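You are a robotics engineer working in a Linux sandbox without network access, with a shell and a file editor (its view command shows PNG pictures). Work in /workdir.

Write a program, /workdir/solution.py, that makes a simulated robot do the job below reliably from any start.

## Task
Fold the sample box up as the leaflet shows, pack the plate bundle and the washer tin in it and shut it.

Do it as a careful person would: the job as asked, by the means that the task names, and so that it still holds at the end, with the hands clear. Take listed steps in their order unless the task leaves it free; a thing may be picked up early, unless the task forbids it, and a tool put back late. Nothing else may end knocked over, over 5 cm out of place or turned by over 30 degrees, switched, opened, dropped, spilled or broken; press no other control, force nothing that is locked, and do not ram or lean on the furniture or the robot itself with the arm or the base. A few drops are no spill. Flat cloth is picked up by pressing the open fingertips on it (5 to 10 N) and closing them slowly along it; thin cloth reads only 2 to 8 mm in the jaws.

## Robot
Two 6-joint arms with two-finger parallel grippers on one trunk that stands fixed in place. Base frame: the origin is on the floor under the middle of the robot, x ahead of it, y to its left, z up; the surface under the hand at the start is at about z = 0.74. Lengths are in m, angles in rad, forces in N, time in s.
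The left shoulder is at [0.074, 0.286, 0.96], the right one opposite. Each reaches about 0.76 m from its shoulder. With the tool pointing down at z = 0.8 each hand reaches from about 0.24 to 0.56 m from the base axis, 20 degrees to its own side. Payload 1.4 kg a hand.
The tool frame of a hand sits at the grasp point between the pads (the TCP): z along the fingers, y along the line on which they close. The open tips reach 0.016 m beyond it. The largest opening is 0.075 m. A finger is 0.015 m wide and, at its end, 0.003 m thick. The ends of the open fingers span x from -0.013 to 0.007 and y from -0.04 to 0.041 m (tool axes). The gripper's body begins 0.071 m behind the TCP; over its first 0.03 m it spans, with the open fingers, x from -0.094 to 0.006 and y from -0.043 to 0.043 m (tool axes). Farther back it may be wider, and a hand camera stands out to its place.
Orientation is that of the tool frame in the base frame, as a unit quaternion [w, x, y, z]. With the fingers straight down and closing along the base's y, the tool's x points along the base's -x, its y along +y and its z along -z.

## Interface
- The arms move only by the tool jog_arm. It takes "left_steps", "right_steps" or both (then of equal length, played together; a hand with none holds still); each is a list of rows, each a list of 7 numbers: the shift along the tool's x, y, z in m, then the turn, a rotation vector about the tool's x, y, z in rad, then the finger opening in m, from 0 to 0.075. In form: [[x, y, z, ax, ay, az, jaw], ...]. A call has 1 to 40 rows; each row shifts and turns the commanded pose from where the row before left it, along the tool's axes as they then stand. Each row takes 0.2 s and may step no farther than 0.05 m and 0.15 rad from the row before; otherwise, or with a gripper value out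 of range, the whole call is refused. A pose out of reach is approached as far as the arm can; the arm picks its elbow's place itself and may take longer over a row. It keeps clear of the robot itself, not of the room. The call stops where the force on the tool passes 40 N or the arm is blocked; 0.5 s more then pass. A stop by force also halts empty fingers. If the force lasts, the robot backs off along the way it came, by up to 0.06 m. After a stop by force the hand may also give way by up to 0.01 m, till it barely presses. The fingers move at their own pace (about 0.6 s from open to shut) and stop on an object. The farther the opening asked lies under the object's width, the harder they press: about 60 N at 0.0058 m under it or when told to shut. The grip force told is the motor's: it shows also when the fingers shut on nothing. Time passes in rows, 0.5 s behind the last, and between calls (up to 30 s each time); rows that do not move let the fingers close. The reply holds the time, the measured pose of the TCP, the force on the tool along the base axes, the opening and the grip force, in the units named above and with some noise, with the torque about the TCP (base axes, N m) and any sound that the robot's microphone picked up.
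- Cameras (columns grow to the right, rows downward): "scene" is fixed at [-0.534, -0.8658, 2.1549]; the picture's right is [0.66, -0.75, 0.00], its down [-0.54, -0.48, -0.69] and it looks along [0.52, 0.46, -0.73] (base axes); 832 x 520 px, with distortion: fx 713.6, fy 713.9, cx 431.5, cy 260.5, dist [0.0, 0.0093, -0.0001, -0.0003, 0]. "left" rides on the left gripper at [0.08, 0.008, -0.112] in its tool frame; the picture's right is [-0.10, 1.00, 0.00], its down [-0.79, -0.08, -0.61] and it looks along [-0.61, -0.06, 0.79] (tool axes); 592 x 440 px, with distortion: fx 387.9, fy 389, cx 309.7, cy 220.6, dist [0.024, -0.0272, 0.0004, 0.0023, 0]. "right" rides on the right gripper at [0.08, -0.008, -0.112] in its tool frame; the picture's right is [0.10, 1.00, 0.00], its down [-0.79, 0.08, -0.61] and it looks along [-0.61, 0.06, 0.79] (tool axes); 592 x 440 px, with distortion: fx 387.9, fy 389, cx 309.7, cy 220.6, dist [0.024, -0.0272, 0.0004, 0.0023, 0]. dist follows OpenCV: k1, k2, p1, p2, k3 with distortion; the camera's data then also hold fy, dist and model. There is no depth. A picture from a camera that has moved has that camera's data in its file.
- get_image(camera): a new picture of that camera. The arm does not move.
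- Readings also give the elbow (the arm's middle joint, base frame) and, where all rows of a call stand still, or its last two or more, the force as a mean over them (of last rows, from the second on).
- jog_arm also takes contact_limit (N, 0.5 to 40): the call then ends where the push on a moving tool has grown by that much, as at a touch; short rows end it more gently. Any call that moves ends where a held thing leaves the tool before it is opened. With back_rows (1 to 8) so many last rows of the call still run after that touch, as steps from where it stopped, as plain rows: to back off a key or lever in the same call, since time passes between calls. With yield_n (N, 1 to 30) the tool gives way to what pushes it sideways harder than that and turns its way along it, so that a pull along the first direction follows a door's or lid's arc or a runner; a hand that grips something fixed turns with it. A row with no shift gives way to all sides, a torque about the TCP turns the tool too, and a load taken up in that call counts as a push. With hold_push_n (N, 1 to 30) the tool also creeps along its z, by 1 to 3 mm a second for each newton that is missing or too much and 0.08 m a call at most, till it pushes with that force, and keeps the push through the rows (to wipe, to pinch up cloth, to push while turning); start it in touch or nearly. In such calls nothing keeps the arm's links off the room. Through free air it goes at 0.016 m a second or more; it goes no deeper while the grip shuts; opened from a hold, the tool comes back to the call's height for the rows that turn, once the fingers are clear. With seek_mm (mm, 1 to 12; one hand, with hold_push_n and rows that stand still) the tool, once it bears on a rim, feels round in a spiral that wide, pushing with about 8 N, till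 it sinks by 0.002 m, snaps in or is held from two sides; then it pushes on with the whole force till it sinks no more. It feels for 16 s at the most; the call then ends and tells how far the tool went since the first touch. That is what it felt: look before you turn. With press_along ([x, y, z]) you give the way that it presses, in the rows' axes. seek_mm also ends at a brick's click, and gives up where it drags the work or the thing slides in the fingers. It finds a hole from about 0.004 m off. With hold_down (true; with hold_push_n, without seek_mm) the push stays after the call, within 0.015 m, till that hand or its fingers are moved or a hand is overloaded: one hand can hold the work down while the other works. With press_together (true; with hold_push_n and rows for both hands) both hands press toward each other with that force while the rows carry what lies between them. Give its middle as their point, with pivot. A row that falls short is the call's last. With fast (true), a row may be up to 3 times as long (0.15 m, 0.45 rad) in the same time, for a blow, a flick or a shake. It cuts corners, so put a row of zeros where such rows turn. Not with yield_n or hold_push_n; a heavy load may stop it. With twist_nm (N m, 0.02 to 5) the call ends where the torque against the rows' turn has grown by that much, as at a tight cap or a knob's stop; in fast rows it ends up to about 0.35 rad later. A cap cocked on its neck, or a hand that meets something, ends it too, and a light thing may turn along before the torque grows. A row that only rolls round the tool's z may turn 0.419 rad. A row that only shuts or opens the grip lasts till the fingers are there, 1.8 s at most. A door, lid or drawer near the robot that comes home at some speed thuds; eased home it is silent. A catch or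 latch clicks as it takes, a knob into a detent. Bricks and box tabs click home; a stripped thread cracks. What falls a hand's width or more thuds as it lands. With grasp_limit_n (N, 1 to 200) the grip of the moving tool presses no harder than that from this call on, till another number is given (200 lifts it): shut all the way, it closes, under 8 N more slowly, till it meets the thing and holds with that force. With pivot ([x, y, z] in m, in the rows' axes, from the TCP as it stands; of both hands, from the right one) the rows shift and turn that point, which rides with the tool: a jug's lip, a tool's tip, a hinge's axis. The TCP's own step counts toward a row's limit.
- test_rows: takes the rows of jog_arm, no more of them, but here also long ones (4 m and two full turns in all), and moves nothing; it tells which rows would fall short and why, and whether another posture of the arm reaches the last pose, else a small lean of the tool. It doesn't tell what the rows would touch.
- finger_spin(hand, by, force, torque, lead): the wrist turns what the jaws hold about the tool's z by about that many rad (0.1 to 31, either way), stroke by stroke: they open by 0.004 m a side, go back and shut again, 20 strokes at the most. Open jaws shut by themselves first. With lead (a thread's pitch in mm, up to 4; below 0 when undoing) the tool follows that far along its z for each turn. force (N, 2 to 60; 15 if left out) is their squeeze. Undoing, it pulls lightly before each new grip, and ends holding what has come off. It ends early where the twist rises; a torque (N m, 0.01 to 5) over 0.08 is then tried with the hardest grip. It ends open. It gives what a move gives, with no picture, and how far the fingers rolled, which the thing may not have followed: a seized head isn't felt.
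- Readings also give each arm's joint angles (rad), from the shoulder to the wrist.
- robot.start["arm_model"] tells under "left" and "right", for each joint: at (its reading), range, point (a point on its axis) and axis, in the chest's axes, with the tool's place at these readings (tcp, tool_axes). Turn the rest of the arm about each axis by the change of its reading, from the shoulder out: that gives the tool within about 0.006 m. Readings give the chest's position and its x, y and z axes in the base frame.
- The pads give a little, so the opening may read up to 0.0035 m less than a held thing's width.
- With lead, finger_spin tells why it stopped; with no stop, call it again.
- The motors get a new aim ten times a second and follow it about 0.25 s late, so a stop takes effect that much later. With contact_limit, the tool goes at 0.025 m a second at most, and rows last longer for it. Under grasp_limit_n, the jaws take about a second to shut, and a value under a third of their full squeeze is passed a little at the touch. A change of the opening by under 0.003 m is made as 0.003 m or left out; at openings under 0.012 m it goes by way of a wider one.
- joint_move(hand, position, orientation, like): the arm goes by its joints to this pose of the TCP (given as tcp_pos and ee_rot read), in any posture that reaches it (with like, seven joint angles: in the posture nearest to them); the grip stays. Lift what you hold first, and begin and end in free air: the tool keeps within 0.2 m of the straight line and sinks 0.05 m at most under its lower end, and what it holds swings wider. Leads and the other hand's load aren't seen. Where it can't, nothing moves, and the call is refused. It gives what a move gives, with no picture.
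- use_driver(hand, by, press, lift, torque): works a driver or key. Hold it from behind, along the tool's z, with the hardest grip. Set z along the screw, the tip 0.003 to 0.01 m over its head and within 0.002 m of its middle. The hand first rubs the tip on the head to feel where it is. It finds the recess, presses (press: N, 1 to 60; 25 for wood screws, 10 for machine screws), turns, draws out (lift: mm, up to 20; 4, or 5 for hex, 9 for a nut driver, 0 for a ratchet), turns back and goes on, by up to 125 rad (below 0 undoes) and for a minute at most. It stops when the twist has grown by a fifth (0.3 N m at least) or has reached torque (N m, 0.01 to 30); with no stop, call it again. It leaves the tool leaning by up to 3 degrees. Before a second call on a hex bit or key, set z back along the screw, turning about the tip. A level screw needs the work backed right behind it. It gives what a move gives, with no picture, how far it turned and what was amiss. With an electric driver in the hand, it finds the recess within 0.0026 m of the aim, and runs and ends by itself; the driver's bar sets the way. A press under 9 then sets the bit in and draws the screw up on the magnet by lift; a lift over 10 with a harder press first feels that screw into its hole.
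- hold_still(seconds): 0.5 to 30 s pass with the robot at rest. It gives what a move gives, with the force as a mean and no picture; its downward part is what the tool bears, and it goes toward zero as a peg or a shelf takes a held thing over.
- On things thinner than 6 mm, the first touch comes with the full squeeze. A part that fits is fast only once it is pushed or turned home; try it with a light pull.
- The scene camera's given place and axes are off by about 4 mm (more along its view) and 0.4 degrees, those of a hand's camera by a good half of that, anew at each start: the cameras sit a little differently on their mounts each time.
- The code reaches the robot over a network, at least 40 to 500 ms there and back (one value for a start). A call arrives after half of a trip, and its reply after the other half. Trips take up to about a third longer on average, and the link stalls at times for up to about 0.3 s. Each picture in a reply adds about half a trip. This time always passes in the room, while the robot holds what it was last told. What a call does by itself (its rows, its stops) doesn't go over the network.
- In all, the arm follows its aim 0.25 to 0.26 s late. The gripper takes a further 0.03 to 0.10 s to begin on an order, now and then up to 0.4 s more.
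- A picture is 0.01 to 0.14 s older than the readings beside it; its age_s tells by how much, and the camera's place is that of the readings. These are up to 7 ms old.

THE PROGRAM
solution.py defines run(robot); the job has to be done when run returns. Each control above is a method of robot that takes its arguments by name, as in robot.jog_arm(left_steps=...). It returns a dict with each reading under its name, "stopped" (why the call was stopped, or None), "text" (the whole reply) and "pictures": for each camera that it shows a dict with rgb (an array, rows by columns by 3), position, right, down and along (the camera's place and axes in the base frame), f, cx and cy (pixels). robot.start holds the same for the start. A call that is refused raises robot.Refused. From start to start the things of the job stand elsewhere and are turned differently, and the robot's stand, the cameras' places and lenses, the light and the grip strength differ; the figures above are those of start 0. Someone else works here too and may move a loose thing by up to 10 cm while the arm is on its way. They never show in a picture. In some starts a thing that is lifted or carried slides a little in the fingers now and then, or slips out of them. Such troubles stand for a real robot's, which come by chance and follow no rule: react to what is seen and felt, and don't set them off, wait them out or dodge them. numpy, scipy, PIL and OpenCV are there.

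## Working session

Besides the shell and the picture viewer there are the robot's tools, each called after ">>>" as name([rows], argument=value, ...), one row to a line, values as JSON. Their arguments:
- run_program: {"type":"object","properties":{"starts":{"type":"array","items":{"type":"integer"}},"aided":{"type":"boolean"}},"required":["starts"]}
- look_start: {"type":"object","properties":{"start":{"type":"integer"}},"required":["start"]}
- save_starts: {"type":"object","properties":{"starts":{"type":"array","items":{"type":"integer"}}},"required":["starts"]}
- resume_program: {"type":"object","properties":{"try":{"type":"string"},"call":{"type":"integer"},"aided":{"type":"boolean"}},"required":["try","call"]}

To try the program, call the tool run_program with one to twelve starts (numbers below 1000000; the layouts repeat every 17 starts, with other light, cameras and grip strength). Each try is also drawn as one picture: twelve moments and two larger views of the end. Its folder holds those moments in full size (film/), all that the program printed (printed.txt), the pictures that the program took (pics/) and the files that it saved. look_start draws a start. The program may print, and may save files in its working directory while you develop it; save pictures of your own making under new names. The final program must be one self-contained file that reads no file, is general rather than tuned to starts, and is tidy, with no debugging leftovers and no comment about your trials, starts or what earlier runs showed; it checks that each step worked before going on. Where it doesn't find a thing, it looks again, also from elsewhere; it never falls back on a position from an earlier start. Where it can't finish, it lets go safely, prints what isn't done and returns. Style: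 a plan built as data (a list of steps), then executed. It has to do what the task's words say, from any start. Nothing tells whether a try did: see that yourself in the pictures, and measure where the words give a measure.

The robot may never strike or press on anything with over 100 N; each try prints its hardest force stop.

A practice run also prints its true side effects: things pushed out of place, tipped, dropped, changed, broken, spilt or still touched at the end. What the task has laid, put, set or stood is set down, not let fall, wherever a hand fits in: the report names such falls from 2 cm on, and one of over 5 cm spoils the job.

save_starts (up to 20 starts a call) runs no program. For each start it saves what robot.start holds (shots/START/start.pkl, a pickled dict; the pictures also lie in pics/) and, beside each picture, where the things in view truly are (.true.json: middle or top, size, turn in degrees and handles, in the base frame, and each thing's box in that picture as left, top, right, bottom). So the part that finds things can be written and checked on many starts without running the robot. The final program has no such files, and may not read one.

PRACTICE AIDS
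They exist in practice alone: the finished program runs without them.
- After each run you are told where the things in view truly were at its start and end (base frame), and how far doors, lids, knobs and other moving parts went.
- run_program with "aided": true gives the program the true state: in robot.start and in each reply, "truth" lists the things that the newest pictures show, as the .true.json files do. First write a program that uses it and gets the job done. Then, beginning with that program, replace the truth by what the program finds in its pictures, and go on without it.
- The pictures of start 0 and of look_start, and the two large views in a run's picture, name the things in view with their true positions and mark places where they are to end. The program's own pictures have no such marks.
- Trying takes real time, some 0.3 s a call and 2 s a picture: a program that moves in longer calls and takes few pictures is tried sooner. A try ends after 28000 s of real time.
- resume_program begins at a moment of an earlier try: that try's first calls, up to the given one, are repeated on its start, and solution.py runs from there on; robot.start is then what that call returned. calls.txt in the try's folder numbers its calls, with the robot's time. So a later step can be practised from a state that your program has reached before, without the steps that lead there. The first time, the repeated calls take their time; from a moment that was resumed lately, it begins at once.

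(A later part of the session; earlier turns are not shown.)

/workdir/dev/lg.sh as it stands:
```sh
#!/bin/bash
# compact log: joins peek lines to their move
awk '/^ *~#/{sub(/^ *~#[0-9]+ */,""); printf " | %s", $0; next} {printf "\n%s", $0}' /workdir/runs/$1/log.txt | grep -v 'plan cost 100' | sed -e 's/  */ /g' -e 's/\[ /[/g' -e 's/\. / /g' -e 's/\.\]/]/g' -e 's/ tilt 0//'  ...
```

>>> run_program(starts=[1,7,12,15])

```text
start 1: the program ran to its end; ended at 303 s after 120 calls; force stops 0; side effects: none; picture: runs/080_start1/film.png
truly, at the start (base frame, m): sample box middle [0.411, 0.174, 0.741], turned 177.0 degrees; plate bundle middle [0.301, -0.339, 0.748], turned 134.0 degrees; sample box inside top [0.411, 0.172, 0.743], turned 177.0 degrees; washer tin middle [0.417, -0.276, 0.748], turned -96.0 degrees; sample box right back ear middle [0.292, 0.072, 0.741], turned to 0.0 degrees (shut 90.0, open 0.0); sample box right side middle [0.297, 0.179, 0.741], turned to -0.0 degrees (shut 90.0, open 0.0); sample box back wall middle [0.406, 0.065, 0.741], turned to -0.0 degrees (shut 90.0, open 0.0); sample box right lid wing middle [0.298, -0.038, 0.741], turned to 0.0 degrees (shut 90.0, open 0.0); sample box lid middle [0.401, -0.039, 0.741], turned to 0.0 degrees (shut 90.0, open 0.0); sample box right front ear middle [0.302, 0.287, 0.741], turned to -0.0 degrees (shut 90.0, open 0.0); sample box front wall middle [0.416, 0.283, 0.741], turned to -0.0 degrees (shut 90.0, open 0.0); sample box left back ear middle [0.52, 0.062, 0.741], turned to 0.0 degrees (shut 90.0, open 0.0); sample box left side middle [0.525, 0.169, 0.741], turned to -0.0 degrees (shut 90.0, open 0.0); sample box wall top middle [0.417, 0.314, 0.741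], turned to -0.0 degrees (shut 90.0, open 0.0); sample box left lid wing middle [0.504, -0.047, 0.741], turned to 0.0 degrees (shut 90.0, open 0.0); sample box lid flap middle [0.396, -0.138, 0.741], turned to 0.0 degrees (shut 90.0, open 0.0)
truly, at the end (base frame, m): sample box middle [0.409, 0.094, 0.741], turned 179.0 degrees; plate bundle middle [0.301, -0.339, 0.748], turned 134.0 degrees; sample box inside top [0.409, 0.092, 0.743], turned 179.0 degrees; washer tin middle [0.415, -0.335, 0.748], turned -96.0 degrees; folded work shirt middle [0.39, 0.546, 0.769], turned -89.0 degrees; sample box inner wall middle [0.411, 0.264, 0.742], turned to -0.1 degrees (shut 90.0, open 0.0); sample box wall top middle [0.41, 0.234, 0.742], turned to -0.1 degrees (shut 90.0, open 0.0); sample box right front ear middle [0.296, 0.203, 0.742], turned to -0.0 degrees (shut 90.0, open 0.0); sample box lid flap middle [0.404, -0.219, 0.742], turned to 0.0 degrees (shut 90.0, open 0.0); sample box front wall middle [0.41, 0.203, 0.742], turned to 0.1 degrees (shut 90.0, open 0.0); ear defenders middle [0.0, -0.85, 1.001], turned 170.0 degrees
truly, parts that move: sample box right back ear turns from 90 (shut) to 0 (open) degrees: 0 at the start, -0.1 to 0.1 on the way, -0 at the end; sample box right side turns from 90 (shut) to 0 (open) degrees: -0 at the start, -0 to 0.7 on the way, 0.1 at the end; sample box back wall turns from 90 (shut) to 0 (open) degrees: -0 at the start, -0 to 0.2 on the way, 0.1 at the end; sample box right lid wing turns from 90 (shut) to 0 (open) degrees: 0 at the start, 0 to 0.3 on the way, 0.2 at the end; sample box lid turns from 90 (shut) to 0 (open) degrees: 0 at the start, -0.2 to 0 on the way, -0.1 at the end; sample box right front ear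 turns from 90 (shut) to 0 (open) degrees: -0 at the start, -0.1 to -0 on the way, -0 at the end; sample box front wall turns from 90 (shut) to 0 (open) degrees: -0 at the start, -0 to 0.4 on the way, 0.1 at the end; sample box left back ear turns from 90 (shut) to 0 (open) degrees: 0 at the start, 0 to 0.2 on the way, 0.2 at the end
END crack the far side

start 7: the program ran to its end; ended at 1126 s after 382 calls; force stops 0; side effects: none; picture: runs/080_start7/film.png
truly, at the start (base frame, m): sample box middle [0.271, 0.124, 0.741], turned -152.0 degrees; plate bundle middle [0.288, -0.235, 0.748], turned -9.0 degrees; sample box inside top [0.272, 0.122, 0.743], turned -152.0 degrees; washer tin middle [0.407, -0.251, 0.748], turned -107.0 degrees; sample box right lid wing middle [0.282, -0.116, 0.741], turned to 0.0 degrees (shut 90.0, open 0.0); sample box lid middle [0.371, -0.064, 0.741], turned to 0.0 degrees (shut 90.0, open 0.0); sample box lid flap middle [0.418, -0.152, 0.741], turned to 0.0 degrees (shut 90.0, open 0.0); sample box left side middle [0.372, 0.178, 0.741], turned to -0.0 degrees (shut 90.0, open 0.0); sample box back wall middle [0.322, 0.027, 0.741], turned to -0.0 degrees (shut 90.0, open 0.0); sample box right back ear middle [0.221, -0.025, 0.741], turned to 0.0 degrees (shut 90.0, open 0.0); sample box front wall middle [0.219, 0.22, 0.741], turned to -0.0 degrees (shut 90.0, open 0.0); sample box left back ear middle [0.422, 0.083, 0.741], turned to 0.0 degrees (shut 90.0, open 0.0); sample box left front ear middle [0.321, 0.272, 0.741], turned to -0.0 degrees (shut 90.0, open 0.0); sample box right side middle [0.17, 0.07, 0.741], turned to -0.0 degrees (shut 90.0, open 0.0); sample box wall top middle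 [0.205, 0.248, 0.741], turned to -0.0 degrees (shut 90.0, open 0.0); sample box inner wall middle [0.191, 0.274, 0.741], turned to -0.0 degrees (shut 90.0, open 0.0)
truly, at the end (base frame, m): sample box middle [0.388, 0.105, 0.741], turned -178.0 degrees; sample box wall top middle [0.385, 0.184, 0.797], turned to 89.9 degrees (shut 90.0, open 0.0); sample box front wall middle [0.385, 0.187, 0.769], turned to 89.5 degrees (shut 90.0, open 0.0)
truly, parts that move: sample box right lid wing turns from 90 (shut) to 0 (open) degrees: 0 at the start, 0 to 163.2 on the way, 96.5 at the end; sample box lid turns from 90 (shut) to 0 (open) degrees: 0 at the start, -1.2 to 94.6 on the way, 94.6 at the end; sample box lid flap turns from 90 (shut) to 0 (open) degrees: 0 at the start, 0 to 116.8 on the way, 85.2 at the end; sample box left side turns from 90 (shut) to 0 (open) degrees: -0 at the start, -0.1 to 143.7 on the way, 90.4 at the end; sample box back wall turns from 90 (shut) to 0 (open) degrees: -0 at the start, -4 to 90.4 on the way, 87.9 at the end; sample box right back ear turns from 90 (shut) to 0 (open) degrees: 0 at the start, -14.6 to 158.6 on the way, 89.5 at the end; sample box front wall turns from 90 (shut) to 0 (open) degrees: -0 at the start, -0.1 to 90.5 on the way, 89.5 at the end; sample box left back ear turns from 90 (shut) to 0 (open) degrees: 0 at the start, -16.5 to 153.7 on the way, 89.5 at the end
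END None

start 12: the program ran to its end; ended at 1113 s after 372 calls; force stops 0; side effects: none; picture: runs/080_start12/film.png
truly, at the start (base frame, m): sample box middle [0.48, 0.096, 0.741], turned 176.0 degrees; plate bundle middle [0.396, -0.318, 0.748], turned -71.0 degrees; sample box inside top [0.48, 0.095, 0.743], turned 176.0 degrees; washer tin middle [0.573, -0.367, 0.748], turned -72.0 degrees; folded work shirt middle [0.49, 0.496, 0.769], turned -89.0 degrees; folded work shirt middle [0.507, 0.501, 0.749], turned -91.0 degrees; sample box right front ear middle [0.373, 0.211, 0.741], turned to -0.0 degrees (shut 90.0, open 0.0); ear defenders middle [0.1, -0.9, 1.001], turned 170.0 degrees; sample box inner wall middle [0.491, 0.267, 0.741], turned to -0.0 degrees (shut 90.0, open 0.0); sample box wall top middle [0.489, 0.236, 0.741], turned to -0.0 degrees (shut 90.0, open 0.0); sample box front wall middle [0.487, 0.205, 0.741], turned to -0.0 degrees (shut 90.0, open 0.0); sample box right side middle [0.366, 0.103, 0.741], turned to -0.0 degrees (shut 90.0, open 0.0); safety goggles middle [-0.1, -0.8, 0.997], turned -170.0 degrees; top tool cabinet drawer middle [-0.1, -0.767, 0.872], slid to 0.0 (shut 0.0, open 0.375); sample box left front ear middle [0.6, 0.197, 0.741], turned to -0.0 degrees (shut 90.0, open 0.0)
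truly, at the end (base frame, m): sample box middle [0.411, 0.116, 0.741], turned -179.0 degrees; folded work shirt middle [0.49, 0.496, 0.769], turned -89.0 degrees; folded work shirt middle [0.507, 0.501, 0.749], turned -91.0 degrees; sample box wall top middle [0.409, 0.195, 0.797], turned to 88.6 degrees (shut 90.0, open 0.0); sample box front wall middle [0.409, 0.198, 0.769], turned to 89.5 degrees (shut 90.0, open 0.0); sample box inner wall middle [0.409, 0.191, 0.77], turned to 90.7 degrees (shut 90.0, open 0.0); sample box lid flap middle [0.409, 0.186, 0.767], turned to 85.2 degrees (shut 90.0, open 0.0); ear defenders middle [0.1, -0.9, 1.001], turned 170.0 degrees
truly, parts that move: sample box right front ear turns from 90 (shut) to 0 (open) degrees: -0 at the start, -10.7 to 154.9 on the way, 89.6 at the end; sample box inner wall turns from 90 (shut) to 0 (open) degrees: -0 at the start, -0 to 108.8 on the way, 90.7 at the end; sample box wall top turns from 90 (shut) to 0 (open) degrees: -0 at the start, -0 to 96.4 on the way, 88.6 at the end; sample box front wall turns from 90 (shut) to 0 (open) degrees: -0 at the start, -0.1 to 90.5 on the way, 89.5 at the end; sample box right side turns from 90 (shut) to 0 (open) degrees: -0 at the start, -0.1 to 139.9 on the way, 90 at the end; top tool cabinet drawer slides from 0 (shut) to 375 (open) mm: 0 at the start, 0 to 0 on the way, 0 at the end; sample box left front ear turns from 90 (shut) to 0 (open) degrees: -0 at the start, -13.7 to 153.2 on the way, 89.6 at the end; sample box right lid wing turns from 90 (shut) to 0 (open) degrees: 0 at the start, 0 to 160.6 on the way, 95 at the end
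END None

start 15: the program ran to its end; ended at 381 s after 178 calls; force stops 0; side effects: none; picture: runs/080_start15/film.png
truly, at the start (base frame, m): sample box middle [0.326, 0.072, 0.741], turned -3.0 degrees; plate bundle middle [0.261, -0.228, 0.748], turned -57.0 degrees; sample box inside top [0.326, 0.074, 0.743], turned -3.0 degrees; washer tin middle [0.406, -0.211, 0.748], turned -77.0 degrees; sample box back wall middle [0.332, 0.181, 0.741], turned to -0.0 degrees (shut 90.0, open 0.0); sample box left side middle [0.212, 0.079, 0.741], turned to -0.0 degrees (shut 90.0, open 0.0); sample box right side middle [0.44, 0.065, 0.741], turned to -0.0 degrees (shut 90.0, open 0.0); sample box front wall middle [0.32, -0.037, 0.741], turned to -0.0 degrees (shut 90.0, open 0.0); sample box inner wall middle [0.316, -0.098, 0.741], turned to 0.0 degrees (shut 90.0, open 0.0); sample box left back ear middle [0.218, 0.186, 0.741], turned to 0.0 degrees (shut 90.0, open 0.0); sample box wall top middle [0.318, -0.068, 0.741], turned to -0.0 degrees (shut 90.0, open 0.0); sample box right back ear middle [0.446, 0.173, 0.741], turned to 0.0 degrees (shut 90.0, open 0.0); sample box left front ear middle [0.206, -0.029, 0.741], turned to -0.0 degrees (shut 90.0, open 0.0); sample box right front ear middle [0.433, -0.042, 0.741], turned to -0.0 degrees (shut 90.0, open 0.0); sample box lid middle [0.338, 0.285, 0.741], turned to 0.0 degrees (shut 90.0, open 0.0); folding leaflet middle [0.588, 0.147, 0.873], turned -96.0 degrees
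truly, at the end (base frame, m): sample box middle [0.33, -0.092, 0.741], turned 9.0 degrees; plate bundle middle [0.296, -0.388, 0.748], turned -57.0 degrees; sample box inside top [0.33, -0.09, 0.743], turned 9.0 degrees; washer tin middle [0.49, -0.309, 0.748], turned -77.0 degrees; folded work shirt middle [0.34, 0.646, 0.769], turned -89.0 degrees; sample box inner wall middle [0.356, -0.261, 0.742], turned to 0.0 degrees (shut 90.0, open 0.0); sample box wall top middle [0.352, -0.231, 0.742], turned to 0.0 degrees (shut 90.0, open 0.0); sample box lid flap middle [0.281, 0.217, 0.742], turned to 0.4 degrees (shut 90.0, open 0.0); sample box left front ear middle [0.234, -0.216, 0.742], turned to 0.0 degrees (shut 90.0, open 0.0); sample box front wall middle [0.347, -0.2, 0.742], turned to 0.0 degrees (shut 90.0, open 0.0); sample box right front ear middle [0.459, -0.181, 0.742], turned to 0.1 degrees (shut 90.0, open 0.0)
truly, parts that move: sample box back wall turns from 90 (shut) to 0 (open) degrees: -0 at the start, -0 to -0 on the way, 0 at the end; sample box left side turns from 90 (shut) to 0 (open) degrees: -0 at the start, -0 to 0.2 on the way, 0.2 at the end; sample box right side turns from 90 (shut) to 0 (open) degrees: -0 at the start, -0 to 0.2 on the way, -0 at the end; sample box front wall turns from 90 (shut) to 0 (open) degrees: -0 at the start, -0 to -0 on the way, 0 at the end; sample box inner wall turns from 90 (shut) to 0 (open) degrees: 0 at the start, 0 to 0 on the way, 0 at the end; sample box left back ear turns from 90 (shut) to 0 (open) degrees: 0 at the start, 0 to 0.3 on the way, 0.3 at the end; sample box wall top turns from 90 (shut) to 0 (open) degrees: -0 at the start, -0 to -0 on the way, 0 at the end; sample box right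 back ear turns from 90 (shut) to 0 (open) degrees: 0 at the start, 0 to 0.3 on the way, 0.3 at the end
END crack the far side
```

```bash
cd /workdir && W=200 dev/lg.sh 080_start1 | grep -v "^ fit" | cut -c1-200 | tail -70
```

```text
 spot #28 washer tin [415.3 -276.4 0 ] None
 #29 r aim [-26.2 451.2 3 ] miss [1.4 0.2 -0.5] F [-0.1 -0.3 0.4] w74.9
 #30 r grip 0 -> 51.8
 #31 r aim [-26.2 451.2 83 ] miss [-0.4 -1.1 0.5] F [-0 0.6 -1.2] w51.8
 #33 r aim [-27.5 509.7 3.5] miss [1.6 -0.5 -0.4] F [0.5 0.1 -1.1] w51.8
 #34 r grip 66 -> 65.9
 #35 r aim [-27.5 509.7 103.5] miss [0.5 1.4 1 ] F [0.1 -0.1 -0.4] w65.9
 spot #37 washer tin [414.3 -335.2 0 ] None
=== #37 59s slide the blank into reach attempt 0
 plan cost 0.0 option 0 of 12 {'l': ([-0.0, -0.0, -1.0], [0.87, 0.49, -0.0]), 'r': ([0.0, -0.0, -1.0], [0.0, 1.0, -0.0])} at [401.7 175.3] 0.4s
 #41 l aim [0.4 -4.4 73 ] miss [0.5 0.1 0.5] F [0.7 -0.9 -0.4] w49.9
 #41 r aim [-3.6 265.6 73 ] miss [1.1 0.5 0.2] F [0.3 0.5 -1.6] w49.9
 #44 72s cpu8 base [398.9 139.7 179 ] err None tilt None
 
 plan cost 0.0 option 0 of 12 {'l': ([-0.0, -0.0, -1.0], [0.97, 0.25, -0.0]), 'r': ([-0.0, -0.0, -1.0], [0.72, 0.7, -0.0])} at [398.9 139.7] 0.4s
 #48 l aim [-1.1 2.6 73 ] miss [-0.2 1.1 0.5] F [0.1 -0.5 -1 ] w49.9
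 #48 r aim [-6.1 272.6 73 ] miss [-0.7 1.8 1.3] F [-0.8 0.1 -0.5] w49.9
 #51 85s cpu9 base [399.2 102.9 179.3] err None tilt None
 
 plan cost 0.0 option 0 of 12 {'l': ([-0.0, -0.0, -1.0], [0.87, 0.49, -0.0]), 'r': ([-0.0, -0.0, -1.0], [0.97, 0.25, -0.0])} at [399.2 102.9] 0.4s
 #55 l aim [-0.5 -34.1 73 ] miss [-0.3 1.1 0 ] F [0.6 -0.3 -0.5] w49.9
 #55 r aim [-4.4 235.8 73 ] miss [-1.1 2.8 2.5] F [-0.4 -0.3 -1.2] w49.9
 #58 98s cpu11 base [400.1 90.2 180.2] err None tilt None
 
=== #58 98s crack the far side attempt 0
 plan cost 0.3 option 2 of 4 {'r': ([0.0, -0.56, -0.83], [0.0, 0.83, -0.56]), 'l': ([0.06, 0.19, -0.98], [0.27, 0.94, 0.2])} at [400.1 90.2] 0.8s
 #63 l aim [-107.5 -0 4.6] miss [1.8 0.9 -0.4] F [-0.3 0.4 18.2] w29.8
 #64 r aim [150.8 0 1.1] miss [-0.5 0.3 3 ] F [-0.3 0.9 6.9] w45.1
 #65 r aim [78.8 -0 163.1] miss [-43.7 3.4 -10.2] F [3 1.4 -0.8] w45.1
 #67 r aim [148.5 0 118.8] miss [-0.6 0.7 2.5] F [0.2 -0.3 -0.4] w45.1
 #68 l aim [-107.5 -0 74.6] miss [0.5 -0.1 0.5] F [0.4 -0.4 -0.3] w30.1
 #71 140s cpu12 base [400.6 91 180.1] err None tilt None
 
=== #71 140s crack the far side attempt 1
 plan cost 0.6 option 3 of 4 {'r': ([0.0, -0.64, -0.76], [0.0, 0.76, -0.64]), 'l': ([0.11, 0.37, -0.92], [0.26, 0.88, 0.39])} at [400.6 91 ] 1.1s
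 #75 l aim [-107.5 -30 6.1] miss [1.6 2.5 -0.6] F [2.6 2.3 19.6] w30.1
 #76 r aim [150.8 -30 1.3] miss [1 0.3 3.8] F [0.6 1.6 6.1] w44.8
 #77 r aim [67.4 -30 175.2] miss [-42.1 6.7 -15.1] F [-0.6 0 0.4] w45.1
 #79 r aim [146.8 -30 125.5] miss [-1.6 0.8 1.6] F [1.6 0.2 -1.1] w45.1
 #80 l aim [-107.5 -30 76.1] miss [0.4 0.6 0.4] F [0.7 -0.4 -0.8] w30.1
 #83 179s cpu15 base [400.5 90 180.1] err None tilt None
 
=== #83 179s crack the far side attempt 2
 plan cost 0.8 option 3 of 4 {'r': ([-0.06, -0.64, -0.76], [0.08, 0.76, -0.64]), 'l': ([0.0, 0.2, -0.98], [0.0, 0.98, 0.2])} at [400.5 90 ] 1.2s
 #87 l aim [-107.5 -30 4.6] miss [2 0.9 -1.3] F [-1.2 1.4 18 ] w30.1
 #88 r aim [150.8 -30 1.3] miss [2.5 -0.9 3.9] F [-0.2 1.5 7.9] w44.8
 #89 r aim [55.2 -30 185.5] miss [-40.7 8.1 -17.4] F [1.9 2.3 -0.1] w45.1
 #91 r aim [145.1 -30 131.2] miss [-0.8 0 2 ] F [-1.3 -0.2 -0.9] w45.1
 #92 l aim [-107.5 -30 74.6] miss [-1.5 -1 2.3] F [-3.4 1.2 0.2] w30.1
 #95 221s cpu17 base [400.1 90.2 180.1] err None tilt None
 
=== #95 221s crack the far side attempt 2
 plan cost 1.0 option 2 of 4 {'r': ([-0.06, -0.56, -0.83], [0.08, 0.82, -0.56]), 'l': ([0.18, 0.62, -0.76], [-0.21, -0.73, -0.64])} at [400.1 90.2] 1.0s
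 #99 l aim [-107.5 0 4.3] miss [1.4 1.8 0.3] F [-1.3 0.5 19.9] w30.1
 #100 r aim [150.8 0 1.1] miss [0 0.4 3.5] F [1.4 2.8 5.4] w45.1
 #101 r aim [55.2 0 184.9] miss [-40 5.1 -16.5] F [2.8 1 -0.1] w45.1
 #103 r aim [145.1 0 130.6] miss [-2.1 -1.4 1.8] F [-0.4 -0.3 -1.2] w45.1
 #104 l aim [-107.5 0 74.3] miss [-0.5 0.6 0.1] F [0.2 0.9 -1.7] w30.1
 #107 257s cpu19 base [400.3 91.1 180.2] err None tilt None
 
=== #107 257s crack the far side attempt 2
 plan cost 0.6 option 2 of 4 {'r': ([0.06, -0.64, -0.76], [-0.08, 0.76, -0.64]), 'l': ([0.08, 0.28, -0.96], [0.27, 0.92, 0.3])} at [400.3 91.1] 1.0s
 #111 l aim [-107.5 0 5.4] miss [3.4 0.7 -0.9] F [2 1 18.7] w30.1
 #112 r aim [150.8 -0 1.3] miss [0.6 0 3.5] F [-0.1 0.9 6.7] w45.1
 #113 r aim [55.2 -0 185.3] miss [-39.1 5.8 -19.3] F [1.2 0.9 -0.3] w45.1
 #115 r aim [145.1 -0 130.9] miss [-1.1 -0.1 2.5] F [-2.5 -2.1 -0.3] w45.1
 #116 l aim [-107.5 0 75.4] miss [-1.6 0.1 1.4] F [3.2 -0.7 -0.5] w30.1
 #119 298s cpu21 base [399.9 90.7 180 ] err None tilt None
 
END crack the far side 303s
```

```bash
cd /workdir && cat src/10_job.py
```

```text
# ---------------------------------------------------------------- the work

EASY = 12
ROOM_INSIDE = np.array([[-0.07, -0.062], [0.07, 0.076]])
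BERTHS = np.array([(1, 0), (-1, 0), (0, 1), (0, -1), (1, 1), (-1, 1), (1, -1), (-1, -1)])


def wrapped(angle, period=2 * np.pi):
    return (angle + period / 2) % period - period / 2


def protrusion(name, place):
    """How far an item at a place in the box's frame stands out of the room that the shut box leaves."""
    points = item_outline(name, on_table(place))[:, :2]
    return max((ROOM_INSIDE[0] - points).max(), (points - ROOM_INSIDE[1]).max())


class Job:
    """Does the steps of a plan, and checks each in the pictures."""

    def __init__(self, robot):
        self.belief, self.room = Belief(robot.start), Room()
        self.rig = Rig(robot, self.belief)
        self.planner = Planner(self.rig, self.room)
        self.eyes = Eyes(self.rig, self.planner)
        self.station = self.zone = self.doubts = self.way_back = None
        self.attempt = 0

    # ---- strokes

    def pairs(self, roles, strokes):
        """Options for Planner.best_of: the hand at the box's 'front' or 'lid' end does each (stroke, the other hand's)."""
        front = 'left' if self.belief.sense > 0 else 'right'
        hands = [front if role == 'front' else OTHER[front] for role in roles]
        return [dict(zip((hand, OTHER[hand]), pair)) for hand in hands for pair in strokes]

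    def follow(self, stances, ways):
        """Leads the hands through {hand: keys} in step, staying where the first hand's keys say so."""
        (first, keys), rise = next(iter(ways.items())), 0.0
        stops = [number for number, key in enumerate(keys[:-1], 1) if key.then] + [len(keys)]
        for start, stop in zip([0] + stops, stops):
            self.rig.move({h: [shifted(self.planner.aim(stances[h], key), rise * Z) for key in way[start:stop]] for h, way in ways.items()})
            if keys[stop - 1].then == FEEL:
                rise = np.clip(self.rig.miss(first)[2], -0.004, 0.004)
            elif keys[stop - 1].then:
                self.rig.wait(keys[stop - 1].then)

    def take_places(self, strokes, stances):
        aims = {h: self.planner.aim(stances[h], stroke.keys[0]) for h, stroke in strokes.items()}
        self.planner.travel({**aims, **{h: PARK[h] for h in SIDE if h not in aims}})

    def choose(self, options, may_slide=True):
        """The strokes and stances of the best option, after sliding the box to where one is easy if none is."""
        cost, strokes, stances = self.planner.best_of(options, self.belief.box())
        place = self.better_place(options, cost) if cost > EASY and may_slide else None
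        if place is not None:
            self.slide(place)
            cost, strokes, stances = self.planner.best_of(options, self.belief.box())
        if strokes is None:
            raise Failure('the hands find no room for it')
        return strokes, stances

    def prepare(self, strokes, stances):
        self.take_places(strokes, stances)
        for hand in strokes:
            self.eyes.glance(hand)

    def perform(self, strokes, stances):
        """One hand may hold the box first and let go last."""
        holds = {h: stroke for h, stroke in strokes.items() if stroke.leave}
        for hand, hold in holds.items():
            self.follow(stances, {hand: hold.keys})
        self.follow(stances, {h: stroke.keys for h, stroke in strokes.items() if h not in holds})
        for hand, hold in holds.items():
            self.follow(stances, {hand: hold.leave})

    def fold(self, options, expected):
        """Does the best of the options, after which some creases should have about these angles."""
        chosen = self.choose(options)
        self.prepare(*chosen)
        self.doubts = list(expected)
        self.perform(*chosen)
        self.belief.assume(expected, 0.15)

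    # ---- where the box lies

    def outlines(self, places):
        """The box's outline at these places, as balls."""
        return as_balls(apply(self.belief.box(places), box_outline(self.belief.shape)[EDGE_CUT][::2]))

    def crowding(self, places):
        """The cost of sliding the box to each of these places, for what it would come near on the way and there."""
        now = self.belief.x[:3]
        gaps = self.room.gap(self.outlines(now + np.linspace(0, 1, 6)[:, None, None] * (places - now)))
        return strain(gaps[1:].min(0) - min(0.005, gaps[0, 0] - 0.004), 0.004) + strain(gaps[-1], 0.03)

    def survey(self):
        """Finds everything, and chooses the station: the place where both hands get at all sides of the box."""
        self.eyes.survey()
        now, sense = self.belief.x[:3], self.belief.sense
        ideal = np.array([np.clip(self.room.edge + 0.125, 0.405, 0.43), 0.09 * sense, now[2] - wrapped(now[2], np.pi)])
        changes = grid(np.arange(-0.09, 0.031, 0.005), np.arange(-0.05, 0.051, 0.01), np.arange(-2, 3) * 0.08)
        cost = changes ** 2 @ [2500, 1500, 60] + self.crowding(ideal + changes)
        cost += 1.5 * ramp(self.room.item_gap(self.outlines(ideal + changes)), 0.05, 0.04)
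        self.station = (ideal + changes)[cost.argmin()]
        way = [self.room.from_blank(self.belief.box(place)) for place in np.linspace(now, self.station, 9)]
        self.zone = np.minimum(np.min(way, 0) - 0.012, way[-1] - 0.038)

    def better_place(self, options, cost):
        """A place near the station where one of the options is easier than this; None if there is none."""
        changes = grid((0, 0.015, -0.015, 0.03, -0.03), (0, 0.04, -0.04), (0, 0.2, -0.2))
        places = self.station + changes[np.argsort(changes ** 2 @ [2500, 400, 25], kind='stable')]
        loose = self.room.item_gap(self.outlines(places), [name for name in ITEMS if self.unpacked(name) < 0.02])
        best = min(cost, IMPOSSIBLE) - 4, None
        for place in places[(self.crowding(places) < IMPOSSIBLE) & (loose > 0.01)][:20]:
            best = min(best, (self.planner.best_of(options, self.belief.box(place))[0], place), key=lambda b: b[0])
            if best[0] < EASY / 2:
                break
        return best[1]

    def distance_to(self, place):
        """How far the box's ends are from where they would be at a place."""
        ends = np.array([[0, -0.1, 0], [0, 0.22, 0]])
        return np.linalg.norm(apply(self.belief.box(place), ends) - apply(self.belief.box(), ends), axis=1).max()

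    def slide(self, place):
        """Slides the box to a place, a piece at a time."""
        for _ in range(6):
            far, shape = self.distance_to(place), self.belief.shape
            if far < 0.008:
                return
            goal = self.belief.x[:3] + (place - self.belief.x[:3]) / np.ceil(far / 0.085)
            move = inv(self.belief.box()) @ self.belief.box(goal)
            if self.belief.lies_on == 'back wall':
                options = self.pairs(('lid', 'front'), [(dragging(shape, move, (0, 0.2)),)])
            elif self.belief.fixed:
                options = self.pairs(('front', 'lid'), [(towing(shape, move),)])
            else:
                spots = [((x, near), (x, far)) for near in (-0.05, 0.01) for far in (0.22, 0.17) for x in (0, -0.055, 0.055)]
                options = self.pairs(('front',), [[dragging(shape, move, spot) for spot in pair] for pair in spots])
            chosen = self.choose(options, may_slide=False)
            self.prepare(*chosen)
            self.doubts = []
            self.perform(*chosen)
            self.belief.place(goal, 0.006, 0.025)
            self.take_stock()

    def bring_to_station(self):
        self.slide(self.station)

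    # ---- folding

    def holds(self, spots, shape, force=22):
        return [holding(spot, list(PANELS)[panel_at(np.array(spot))], shape, force) for spot in spots]

    def pry(self, name, edge):
        strokes = [prying(self.belief.shape, name, edge, along, 44 + 4 * self.attempt) for along in (0, -0.03)]
        self.fold(self.pairs(('front', 'lid'), strokes), {name: 14})

    def hoist(self, name, grips, end):
        strokes = [hoisting(self.belief.shape, name, *grip, angle) for angle in np.arange(end + 3 * self.attempt, 33, -4) for grip in grips]
        self.fold(self.pairs(('front', 'lid'), strokes), {name: 16})

    def stand_up(self, side, press):
        shape, end = self.belief.shape, 140 + 3 * self.attempt
        holds = self.holds(((0.02, 0.06), (-0.02, 0.06), (0, 0.11)), {**shape, side: end})
        self.fold(self.pairs(('front',), [(sweeping(shape, side, -0.03, end, press), hold) for hold in holds]),
                  {side: 82, **{ear: shape[ear] for ear in carried_by([side])[1:]}})

    def tuck(self, ear, holders):
        shape, options = self.belief.shape, []
        for span in ((13, 115), (35, 115), (13, 85), (60, 115), (13, 62), (90, 115)):
            for role, spots in holders.items():
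                options += self.pairs((role,), [(tucking(shape, ear, span), hold) for hold in self.holds(spots, shape, 12)])
        self.fold(options, {PANELS[ear].parent: shape[PANELS[ear].parent] - 4, ear: 85})

    def roll(self):
        """Rolls the front wall over the ears, while the other hand sets first one side upright and then the other."""
        shape = self.belief.shape
        strokes, stances = self.choose(self.pairs(('front',), [(rolling(shape, way), pinching(shape, 'far side', 0.045, 10)) for way in (1, -1)]))
        self.prepare(strokes, stances)
        (hand, stroke), (other, hold) = strokes.items()
        self.doubts, pause = ['wall top', 'far side', 'near side'], stroke.keys[ROLL_PAUSE - 1]
        self.follow(stances, {other: hold.keys})
        self.follow(stances, {hand: stroke.keys[:ROLL_PAUSE]})
        if self.rig.miss(hand) @ unit(self.rig.aim[hand].force) > 0.008:
            raise Failure('the wall has slipped off the finger')
        self.belief.assume({name: pause.shape[name] for name in FRONT})
        rest = Stroke(stroke.keys[ROLL_PAUSE - 1:], stances[hand][None], np.zeros(1), tuple(PANELS))
        holds = [pinching(self.belief.shape, 'near side', along, 12) for along in (0.045, 0.06)]
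        _, second, second_stances = self.planner.best_of([{hand: rest, other: hold} for hold in holds], self.belief.box())
        if second:
            self.follow(stances, {other: hold.leave})
            hold, stances = second[other], second_stances
            self.planner.travel({other: self.planner.aim(stances[other], hold.keys[0])})
            self.follow(stances, {other: hold.keys})
        self.follow(stances, {hand: stroke.keys[ROLL_PAUSE:-2]})
        self.squeeze_wall(hand, self.planner.aim(stances[hand], stroke.keys[-2]))
        self.follow(stances, {hand: stroke.keys[-2:]})
        self.follow(stances, {other: hold.leave})
        if self.rig.clicks:
            self.doubts = []
            self.belief.fix(dict.fromkeys(TRAY, 90))

    def squeeze_wall(self, hand, astride):
        """Squeezes the inner wall in. The fingers then hold it lightly, while the heel of the hand presses its tabs home."""
        rig = self.rig
        if rig.grip(hand, 0.0, 8, grasp_limit_n=200) < WALL + 0.004:
            rig.grip(hand, 0.0, 6, grasp_limit_n=9)
            press = shifted(astride, (TABLE + 0.056 - apply(astride.pose, HEEL)[2]) * Z)._replace(jaw=0.0, force=-25 * Z, at=HEEL, step=0.005)
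            rig.move({hand: [press] * 3})
        rig.grip(hand, 0.02, 5, grasp_limit_n=200)

    def latch(self):
        self.fold(self.pairs(('front',), [(latching(self.belief.shape),)]), {name: 90 for name in FRONT})

    def tilt(self, tops):
        """Tips the tray up to the first of these angles that the hands can do, and sets it down on its base."""
        shape = self.belief.shape
        start = shape['back wall'] * (self.belief.lies_on == 'back wall')
        strokes = [tilting(shape, along, start, max(top, start), draw) for top in tops for draw in (0, 0.05, 0.08) for along in (0.05, 0.03)]
        strokes = [(stroke._replace(costs=stroke.costs + number // 6 * 3),) for number, stroke in enumerate(strokes)]
        chosen = self.choose(self.pairs(('front', 'lid'), strokes))
        self.prepare(*chosen)
        self.doubts, self.belief.rests = [], EITHER_WAY
        self.perform(*chosen)
        self.belief.assume({'back wall': max(shape['back wall'], 0.45 * tops[0])}, 0.15)

    def fold_in(self, name, along, end, spots):
        """Folds a panel of the lid, while the other hand presses the lid onto the table."""
        belief, end = self.belief, end + 3 * self.attempt
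        laid = {**belief.shape, 'held': 'back wall', 'lid': 0}
        holds = [rocking(belief.shape, spot, {**laid, name: end}) for spot in spots]
        strokes, stances = self.choose(self.pairs(('lid',), [(sweeping(laid, name, along, end), hold) for hold in holds]))
        (hand, stroke), (other, hold) = strokes.items()
        self.prepare({other: hold}, stances)
        self.doubts, belief.rests = [name], ['back wall']
        try:
            self.follow(stances, {other: hold.keys})
            belief.loosen(0.002, 0.015, 0.03)
            self.planner.travel({hand: self.planner.aim(stances[hand], stroke.keys[0])})
            self.eyes.glance(hand)
            self.follow(stances, {hand: stroke.keys})
            belief.assume({name: 0.6 * end}, 0.15)
            self.planner.travel({hand: PARK[hand]})
            self.follow(stances, {other: hold.leave})
        finally:
            belief.rests = EITHER_WAY

    def shut(self):
        self.fold(self.pairs(('lid',), [shutting(self.belief.shape)]), {'back wall': 89, 'lid': 92})
        self.belief.assume({'flap': 87, 'near wing': 92, 'far wing': 92}, 0.03)

    # ---- the things to pack

    def beside_box(self, place):
        """A place on the table in the box's frame."""
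        T = inv(self.belief.box()) @ on_table(place)
        return np.array([T[0, 3], T[1, 3], np.arctan2(T[1, 0], T[0, 0])])

    def gripping(self, hand, name):
        return abs(self.rig.opening(hand) - ITEMS[name].across + 0.001) < 0.006

    def pick_up(self, name, goals, height):
        """Takes an item in such a way that it can be set down at one of the goals; gives the stances and the keys left."""
        self.eyes.find_item(name)
        start = self.beside_box(self.room.items[name])
        strokes = [(carrying(name, start, goal, turn, height),) for goal in goals
                   for turn in sorted((0, 0.8, -0.8, 1.6, -1.6) if is_round(name) else wrapped(goal[2] - start[2] + np.array([0, np.pi])), key=abs)]
        _, strokes, stances = self.planner.best_of(self.pairs(('lid', 'front'), strokes), self.belief.box())
        if strokes is None:
            raise Failure('no hand gets at the ' + name)
        self.take_places(strokes, stances)
        (hand, stroke), = strokes.items()
        seen = self.eyes.spot(name, [self.eyes.sight(hand)], self.room.items[name])
        change = self.beside_box(self.room.items[name]) - start
        turn = 0.0 if is_round(name) else wrapped(change[2], np.pi)
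        if not seen or np.linalg.norm(change[:2]) > 0.025 or abs(turn) > 0.3:
            raise Failure('the %s is not where it was' % name)
        keys = [key._replace(point=key.point + change * [1, 1, 0], tilt=key.tilt + turn * Z) for key in stroke.keys[:4]]
        self.follow(stances, {hand: keys[:3]})
        self.rig.grip(hand, 0.0, 8, grasp_limit_n=60)
        if not self.gripping(hand, name):
            raise Failure('the fingers missed the ' + name)
        self.rig.carrying, self.way_back = hand, (name, [self.planner.aim(stances[hand], key) for key in keys])
        del self.room.items[name]
        self.follow(stances, {hand: keys[3:]})
        return stances, stroke.keys[4:]

    def carry(self, name, goals, height):
        stances, keys = self.pick_up(name, goals, height)
        hand = self.rig.carrying
        self.planner.travel({hand: self.planner.aim(stances[hand], keys[0])})
        if height:
            self.eyes.glance(hand)
        if not self.gripping(hand, name):
            raise Failure('the %s has slipped out' % name)
        self.follow(stances, {hand: keys[:3]})
        self.rig.carrying = None
        self.rig.grip(hand, keys[3].jaw, 5, grasp_limit_n=200)
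        self.follow(stances, {hand: keys[3:]})
        self.room.items[name] = np.r_[apply(self.belief.box(), keys[3].point)[:2], 0]
        self.eyes.find_item(name)

    def in_the_way(self, name):
        if name not in self.room.items:
            return 1
        return -self.room.lookup(self.zone, *item_outline(name, on_table(self.room.items[name]))[:, :2].T).min()

    def clear_away(self, name):
        """Moves an item to the nearest free spot out of the blank's way."""
        room, (x, y) = self.room, Room.POINTS[:, :2].T
        if name not in room.items:
            return self.eyes.find_item(name)
        size = np.hypot(ITEMS[name].length, ITEMS[name].across) / 2
        reach = np.min([np.linalg.norm((Room.POINTS - shoulder(hand))[:, :2], axis=1) for hand in SIDE], 0)
        free = (room.lookup(self.zone, x, y) > size + 0.012) & (x > room.edge + size + 0.02) & (np.abs(reach - 0.38) < 0.14)
        balls = as_balls(Room.POINTS, size)[:, None]
        free &= (room.gap(balls) > 0.025) & (room.item_gap(balls, (name,)) > 0.03)
        spots = Room.POINTS[free, :2]
        spots = spots[np.argsort(np.linalg.norm(spots - room.items[name][:2], axis=1))][:200:40]
        self.carry(name, [self.beside_box(np.r_[spot, room.items[name][2]]) for spot in spots], 0.0)

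    def unpacked(self, name):
        return protrusion(name, self.beside_box(self.room.items[name])) if name in self.room.items else 1

    def pack(self, name):
        """Sets an item down in the tray, beside the middle and clear of the other one."""
        def clear(berth):
            outline = item_outline(name, self.belief.box() @ pose(rot(berth[2] * Z), berth * [1, 1, 0]))
            return protrusion(name, berth) < -0.003 and self.room.item_gap(as_balls(outline), (name,)) > 0.005

        berths = np.c_[0.033 * BERTHS + [0, 0.005], np.arctan2(*BERTHS.T[::-1]) + (0 if is_round(name) else np.pi / 2)]
        self.doubts = []
        self.carry(name, list(filter(clear, berths)), CARD)

    # ---- carrying a plan out

    def take_stock(self):
        """Looks at the box if it was touched since the last look."""
        if self.doubts is not None and self.station is not None:
            self.eyes.look(self.doubts)
        self.doubts = None

    def put_back(self):
        """Sets a carried item down where it was taken."""
        hand, (name, aims) = self.rig.carrying, self.way_back
        if self.gripping(hand, name):
            with suppress(Failure):
                self.planner.travel({hand: aims[3]})
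                self.rig.move({hand: [aims[2]._replace(jaw=0.0, force=aims[3].force)]})
            with suppress(Failure):
                down = apply(self.rig.aim[hand].pose, END)[2] - TABLE
                self.rig.move({hand: [shifted(self.rig.aim[hand]._replace(force=NONE, step=0.005), -down * Z)]})
        self.rig.carrying = None

    def withdraw(self):
        """Lets go, and draws the fingers back along their length."""
        rig = self.rig
        rig.settle()
        if rig.carrying:
            self.put_back()
        for hand in SIDE:
            with suppress(Failure):
                if rig.reading[hand + '_finger_force'] > 3:
                    rig.grip(hand, min(rig.opening(hand) + 0.025, 0.075), grasp_limit_n=200)
                for _ in range(4):
                    aim = rig.aim[hand]
                    if apply(aim.pose, END)[2] < TABLE + 0.08 or self.planner.work_gap(self.planner.resting(hand), self.belief.box()) < 0.025:
                        rig.move({hand: [shifted(aim._replace(step=0.012), 0.03 * unit(0.5 * Z - aim.pose[:3, 2]))]})
        self.doubts = self.doubts or []

    def achieve(self, step, plan):
        """Tries a step till the pictures show it done; the longer that takes, the more of its slack is granted."""
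        for attempt in range(step.tries + 1):
            try:
                self.take_stock()
                if step.shortfall(self) <= step.slack * ramp(attempt, 1, 3):
                    return True
                if attempt < step.tries:
                    for need in plan:
                        if need.title in step.needs and need.shortfall(self) > need.slack:
                            self.achieve(need, plan)
                    self.attempt = self.planner.whim = min(attempt, 2)
                    step.action(self, *step.arguments)
            except Failure as failure:
                print('%s: %s' % (step.title, failure))
                self.withdraw()
        return False


# ---------------------------------------------------------------- the plan

Step = namedtuple('Step', 'title action arguments shortfall slack needs tries', defaults=(0, (), 5))
Step.__doc__ = """What a Job is to do; by how much it is not yet done, and how much of that will do if need be;
and the earlier steps that have to hold still."""


def short_of(degrees, *creases):
    return lambda job: degrees - sum(job.belief.shape[name] for name in creases)


def make_plan():
    plan = [Step('find the blank', Job.survey, (), lambda job: job.station is None, tries=2)]
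    plan += [Step('move the %s aside' % name, Job.clear_away, (name,), lambda job, name=name: job.in_the_way(name), 0.02, tries=8) for name in ITEMS]
    plan += [Step('slide the blank into reach', Job.bring_to_station, (), lambda job: job.distance_to(job.station) - 0.01, 0.02)]

    across = [('far side', handle, (holder, 0.021)) for handle, holder in ((-0.03, 0.03), (-0.03, 0), (0.03, -0.03))]
    plan += [Step('crack the far side', Job.pry, ('far side', 'near side'), short_of(9, 'far side'), 3),
             Step('stand the far side up', Job.stand_up, ('far side', 20), short_of(72, 'far side'), 8, ('crack the far side',)),
             Step('crack the near side', Job.hoist, ('near side', across, 46), short_of(9, 'near side'), 3, ('stand the far side up',)),
             Step('stand the near side up', Job.stand_up, ('near side', 12), short_of(72, 'near side'), 8, ('crack the near side',))]

    for end, holders in (('back', {'front': ((0, 0.26),), 'lid': ((0, -0.11),)}), ('front', {'front': ((0, 0.11),)})):
        for side in ('far', 'near'):
            ear = '%s %s ear' % (side, end)
            plan += [Step('turn the %s in' % ear, Job.tuck, (ear, holders), short_of(68, ear), 10, ('stand the %s side up' % side,))]

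    by_a_side = [(side, 0.045, (0, 0.032)) for side in ('near side', 'far side')]
    plan += [Step('crack the front wall', Job.hoist, ('front wall', by_a_side, 42), short_of(8, *FRONT), 3),
             Step('roll the front wall over', Job.roll, (), short_of(250, *FRONT), 0,
                  ('turn the far front ear in', 'turn the near front ear in', 'crack the front wall')),
             Step('press its tabs home', Job.latch, (), lambda job: 2 - job.rig.clicks, 0, ('roll the front wall over',))]

    by_the_sides = [(side, 0.035, (0, 0.021)) for side in ('near side', 'far side')]
    for wing, side in (('far wing', 'near side'), ('near wing', 'far side')):
        plan += [Step('crack the ' + wing, Job.hoist, (wing, [(side, 0.035, (y, 0.021)) for y in (-0.02, 0.01)], 46), short_of(8, wing), 3)]
    plan += [Step('crack the flap', Job.hoist, ('flap', by_the_sides, 38), short_of(8, 'flap'), 3),
             Step('fold the back wall up', Job.tilt, ((91, 85, 79),), short_of(28, 'back wall'), 5)]

    for wing, s in (('far wing', 1), ('near wing', -1)):
        spots = [(s * x, y) for x, y in ((0, 0.138), (0.02, 0.145), (0.02, 0.17))]
        plan += [Step('fold the %s in' % wing, Job.fold_in, (wing, 0.01 + 0.01 * s, 158, spots), short_of(91, wing), 3, ('crack the ' + wing,))]
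    plan += [Step('fold the flap in', Job.fold_in, ('flap', -0.035, 102, ((0, 0.16), (0, 0.14))), short_of(52, 'flap'), 10, ('crack the flap',)),
             Step('set the tray down', Job.tilt, ((0,),), lambda job: job.belief.lies_on != 'base')]

    plan += [Step('pack the ' + name, Job.pack, (name,), lambda job, name=name: job.unpacked(name), 0.016, tries=10) for name in ITEMS]
    return plan + [Step('shut the lid', Job.shut, (), short_of(176, 'back wall', 'lid'), 2)]


def execute(job, plan):
    """Does the steps in turn; gives those that are not done."""
    for number, step in enumerate(plan):
        if not job.achieve(step, plan):
            return plan[number:]
    return []


def run(robot):
    job = Job(robot)
    left_undone = execute(job, make_plan())
    with suppress(Failure):
        job.planner.travel(PARK)
    print('Not done: ' + '; '.join(step.title for step in left_undone) if left_undone else 'The box is folded, packed and shut.')
```

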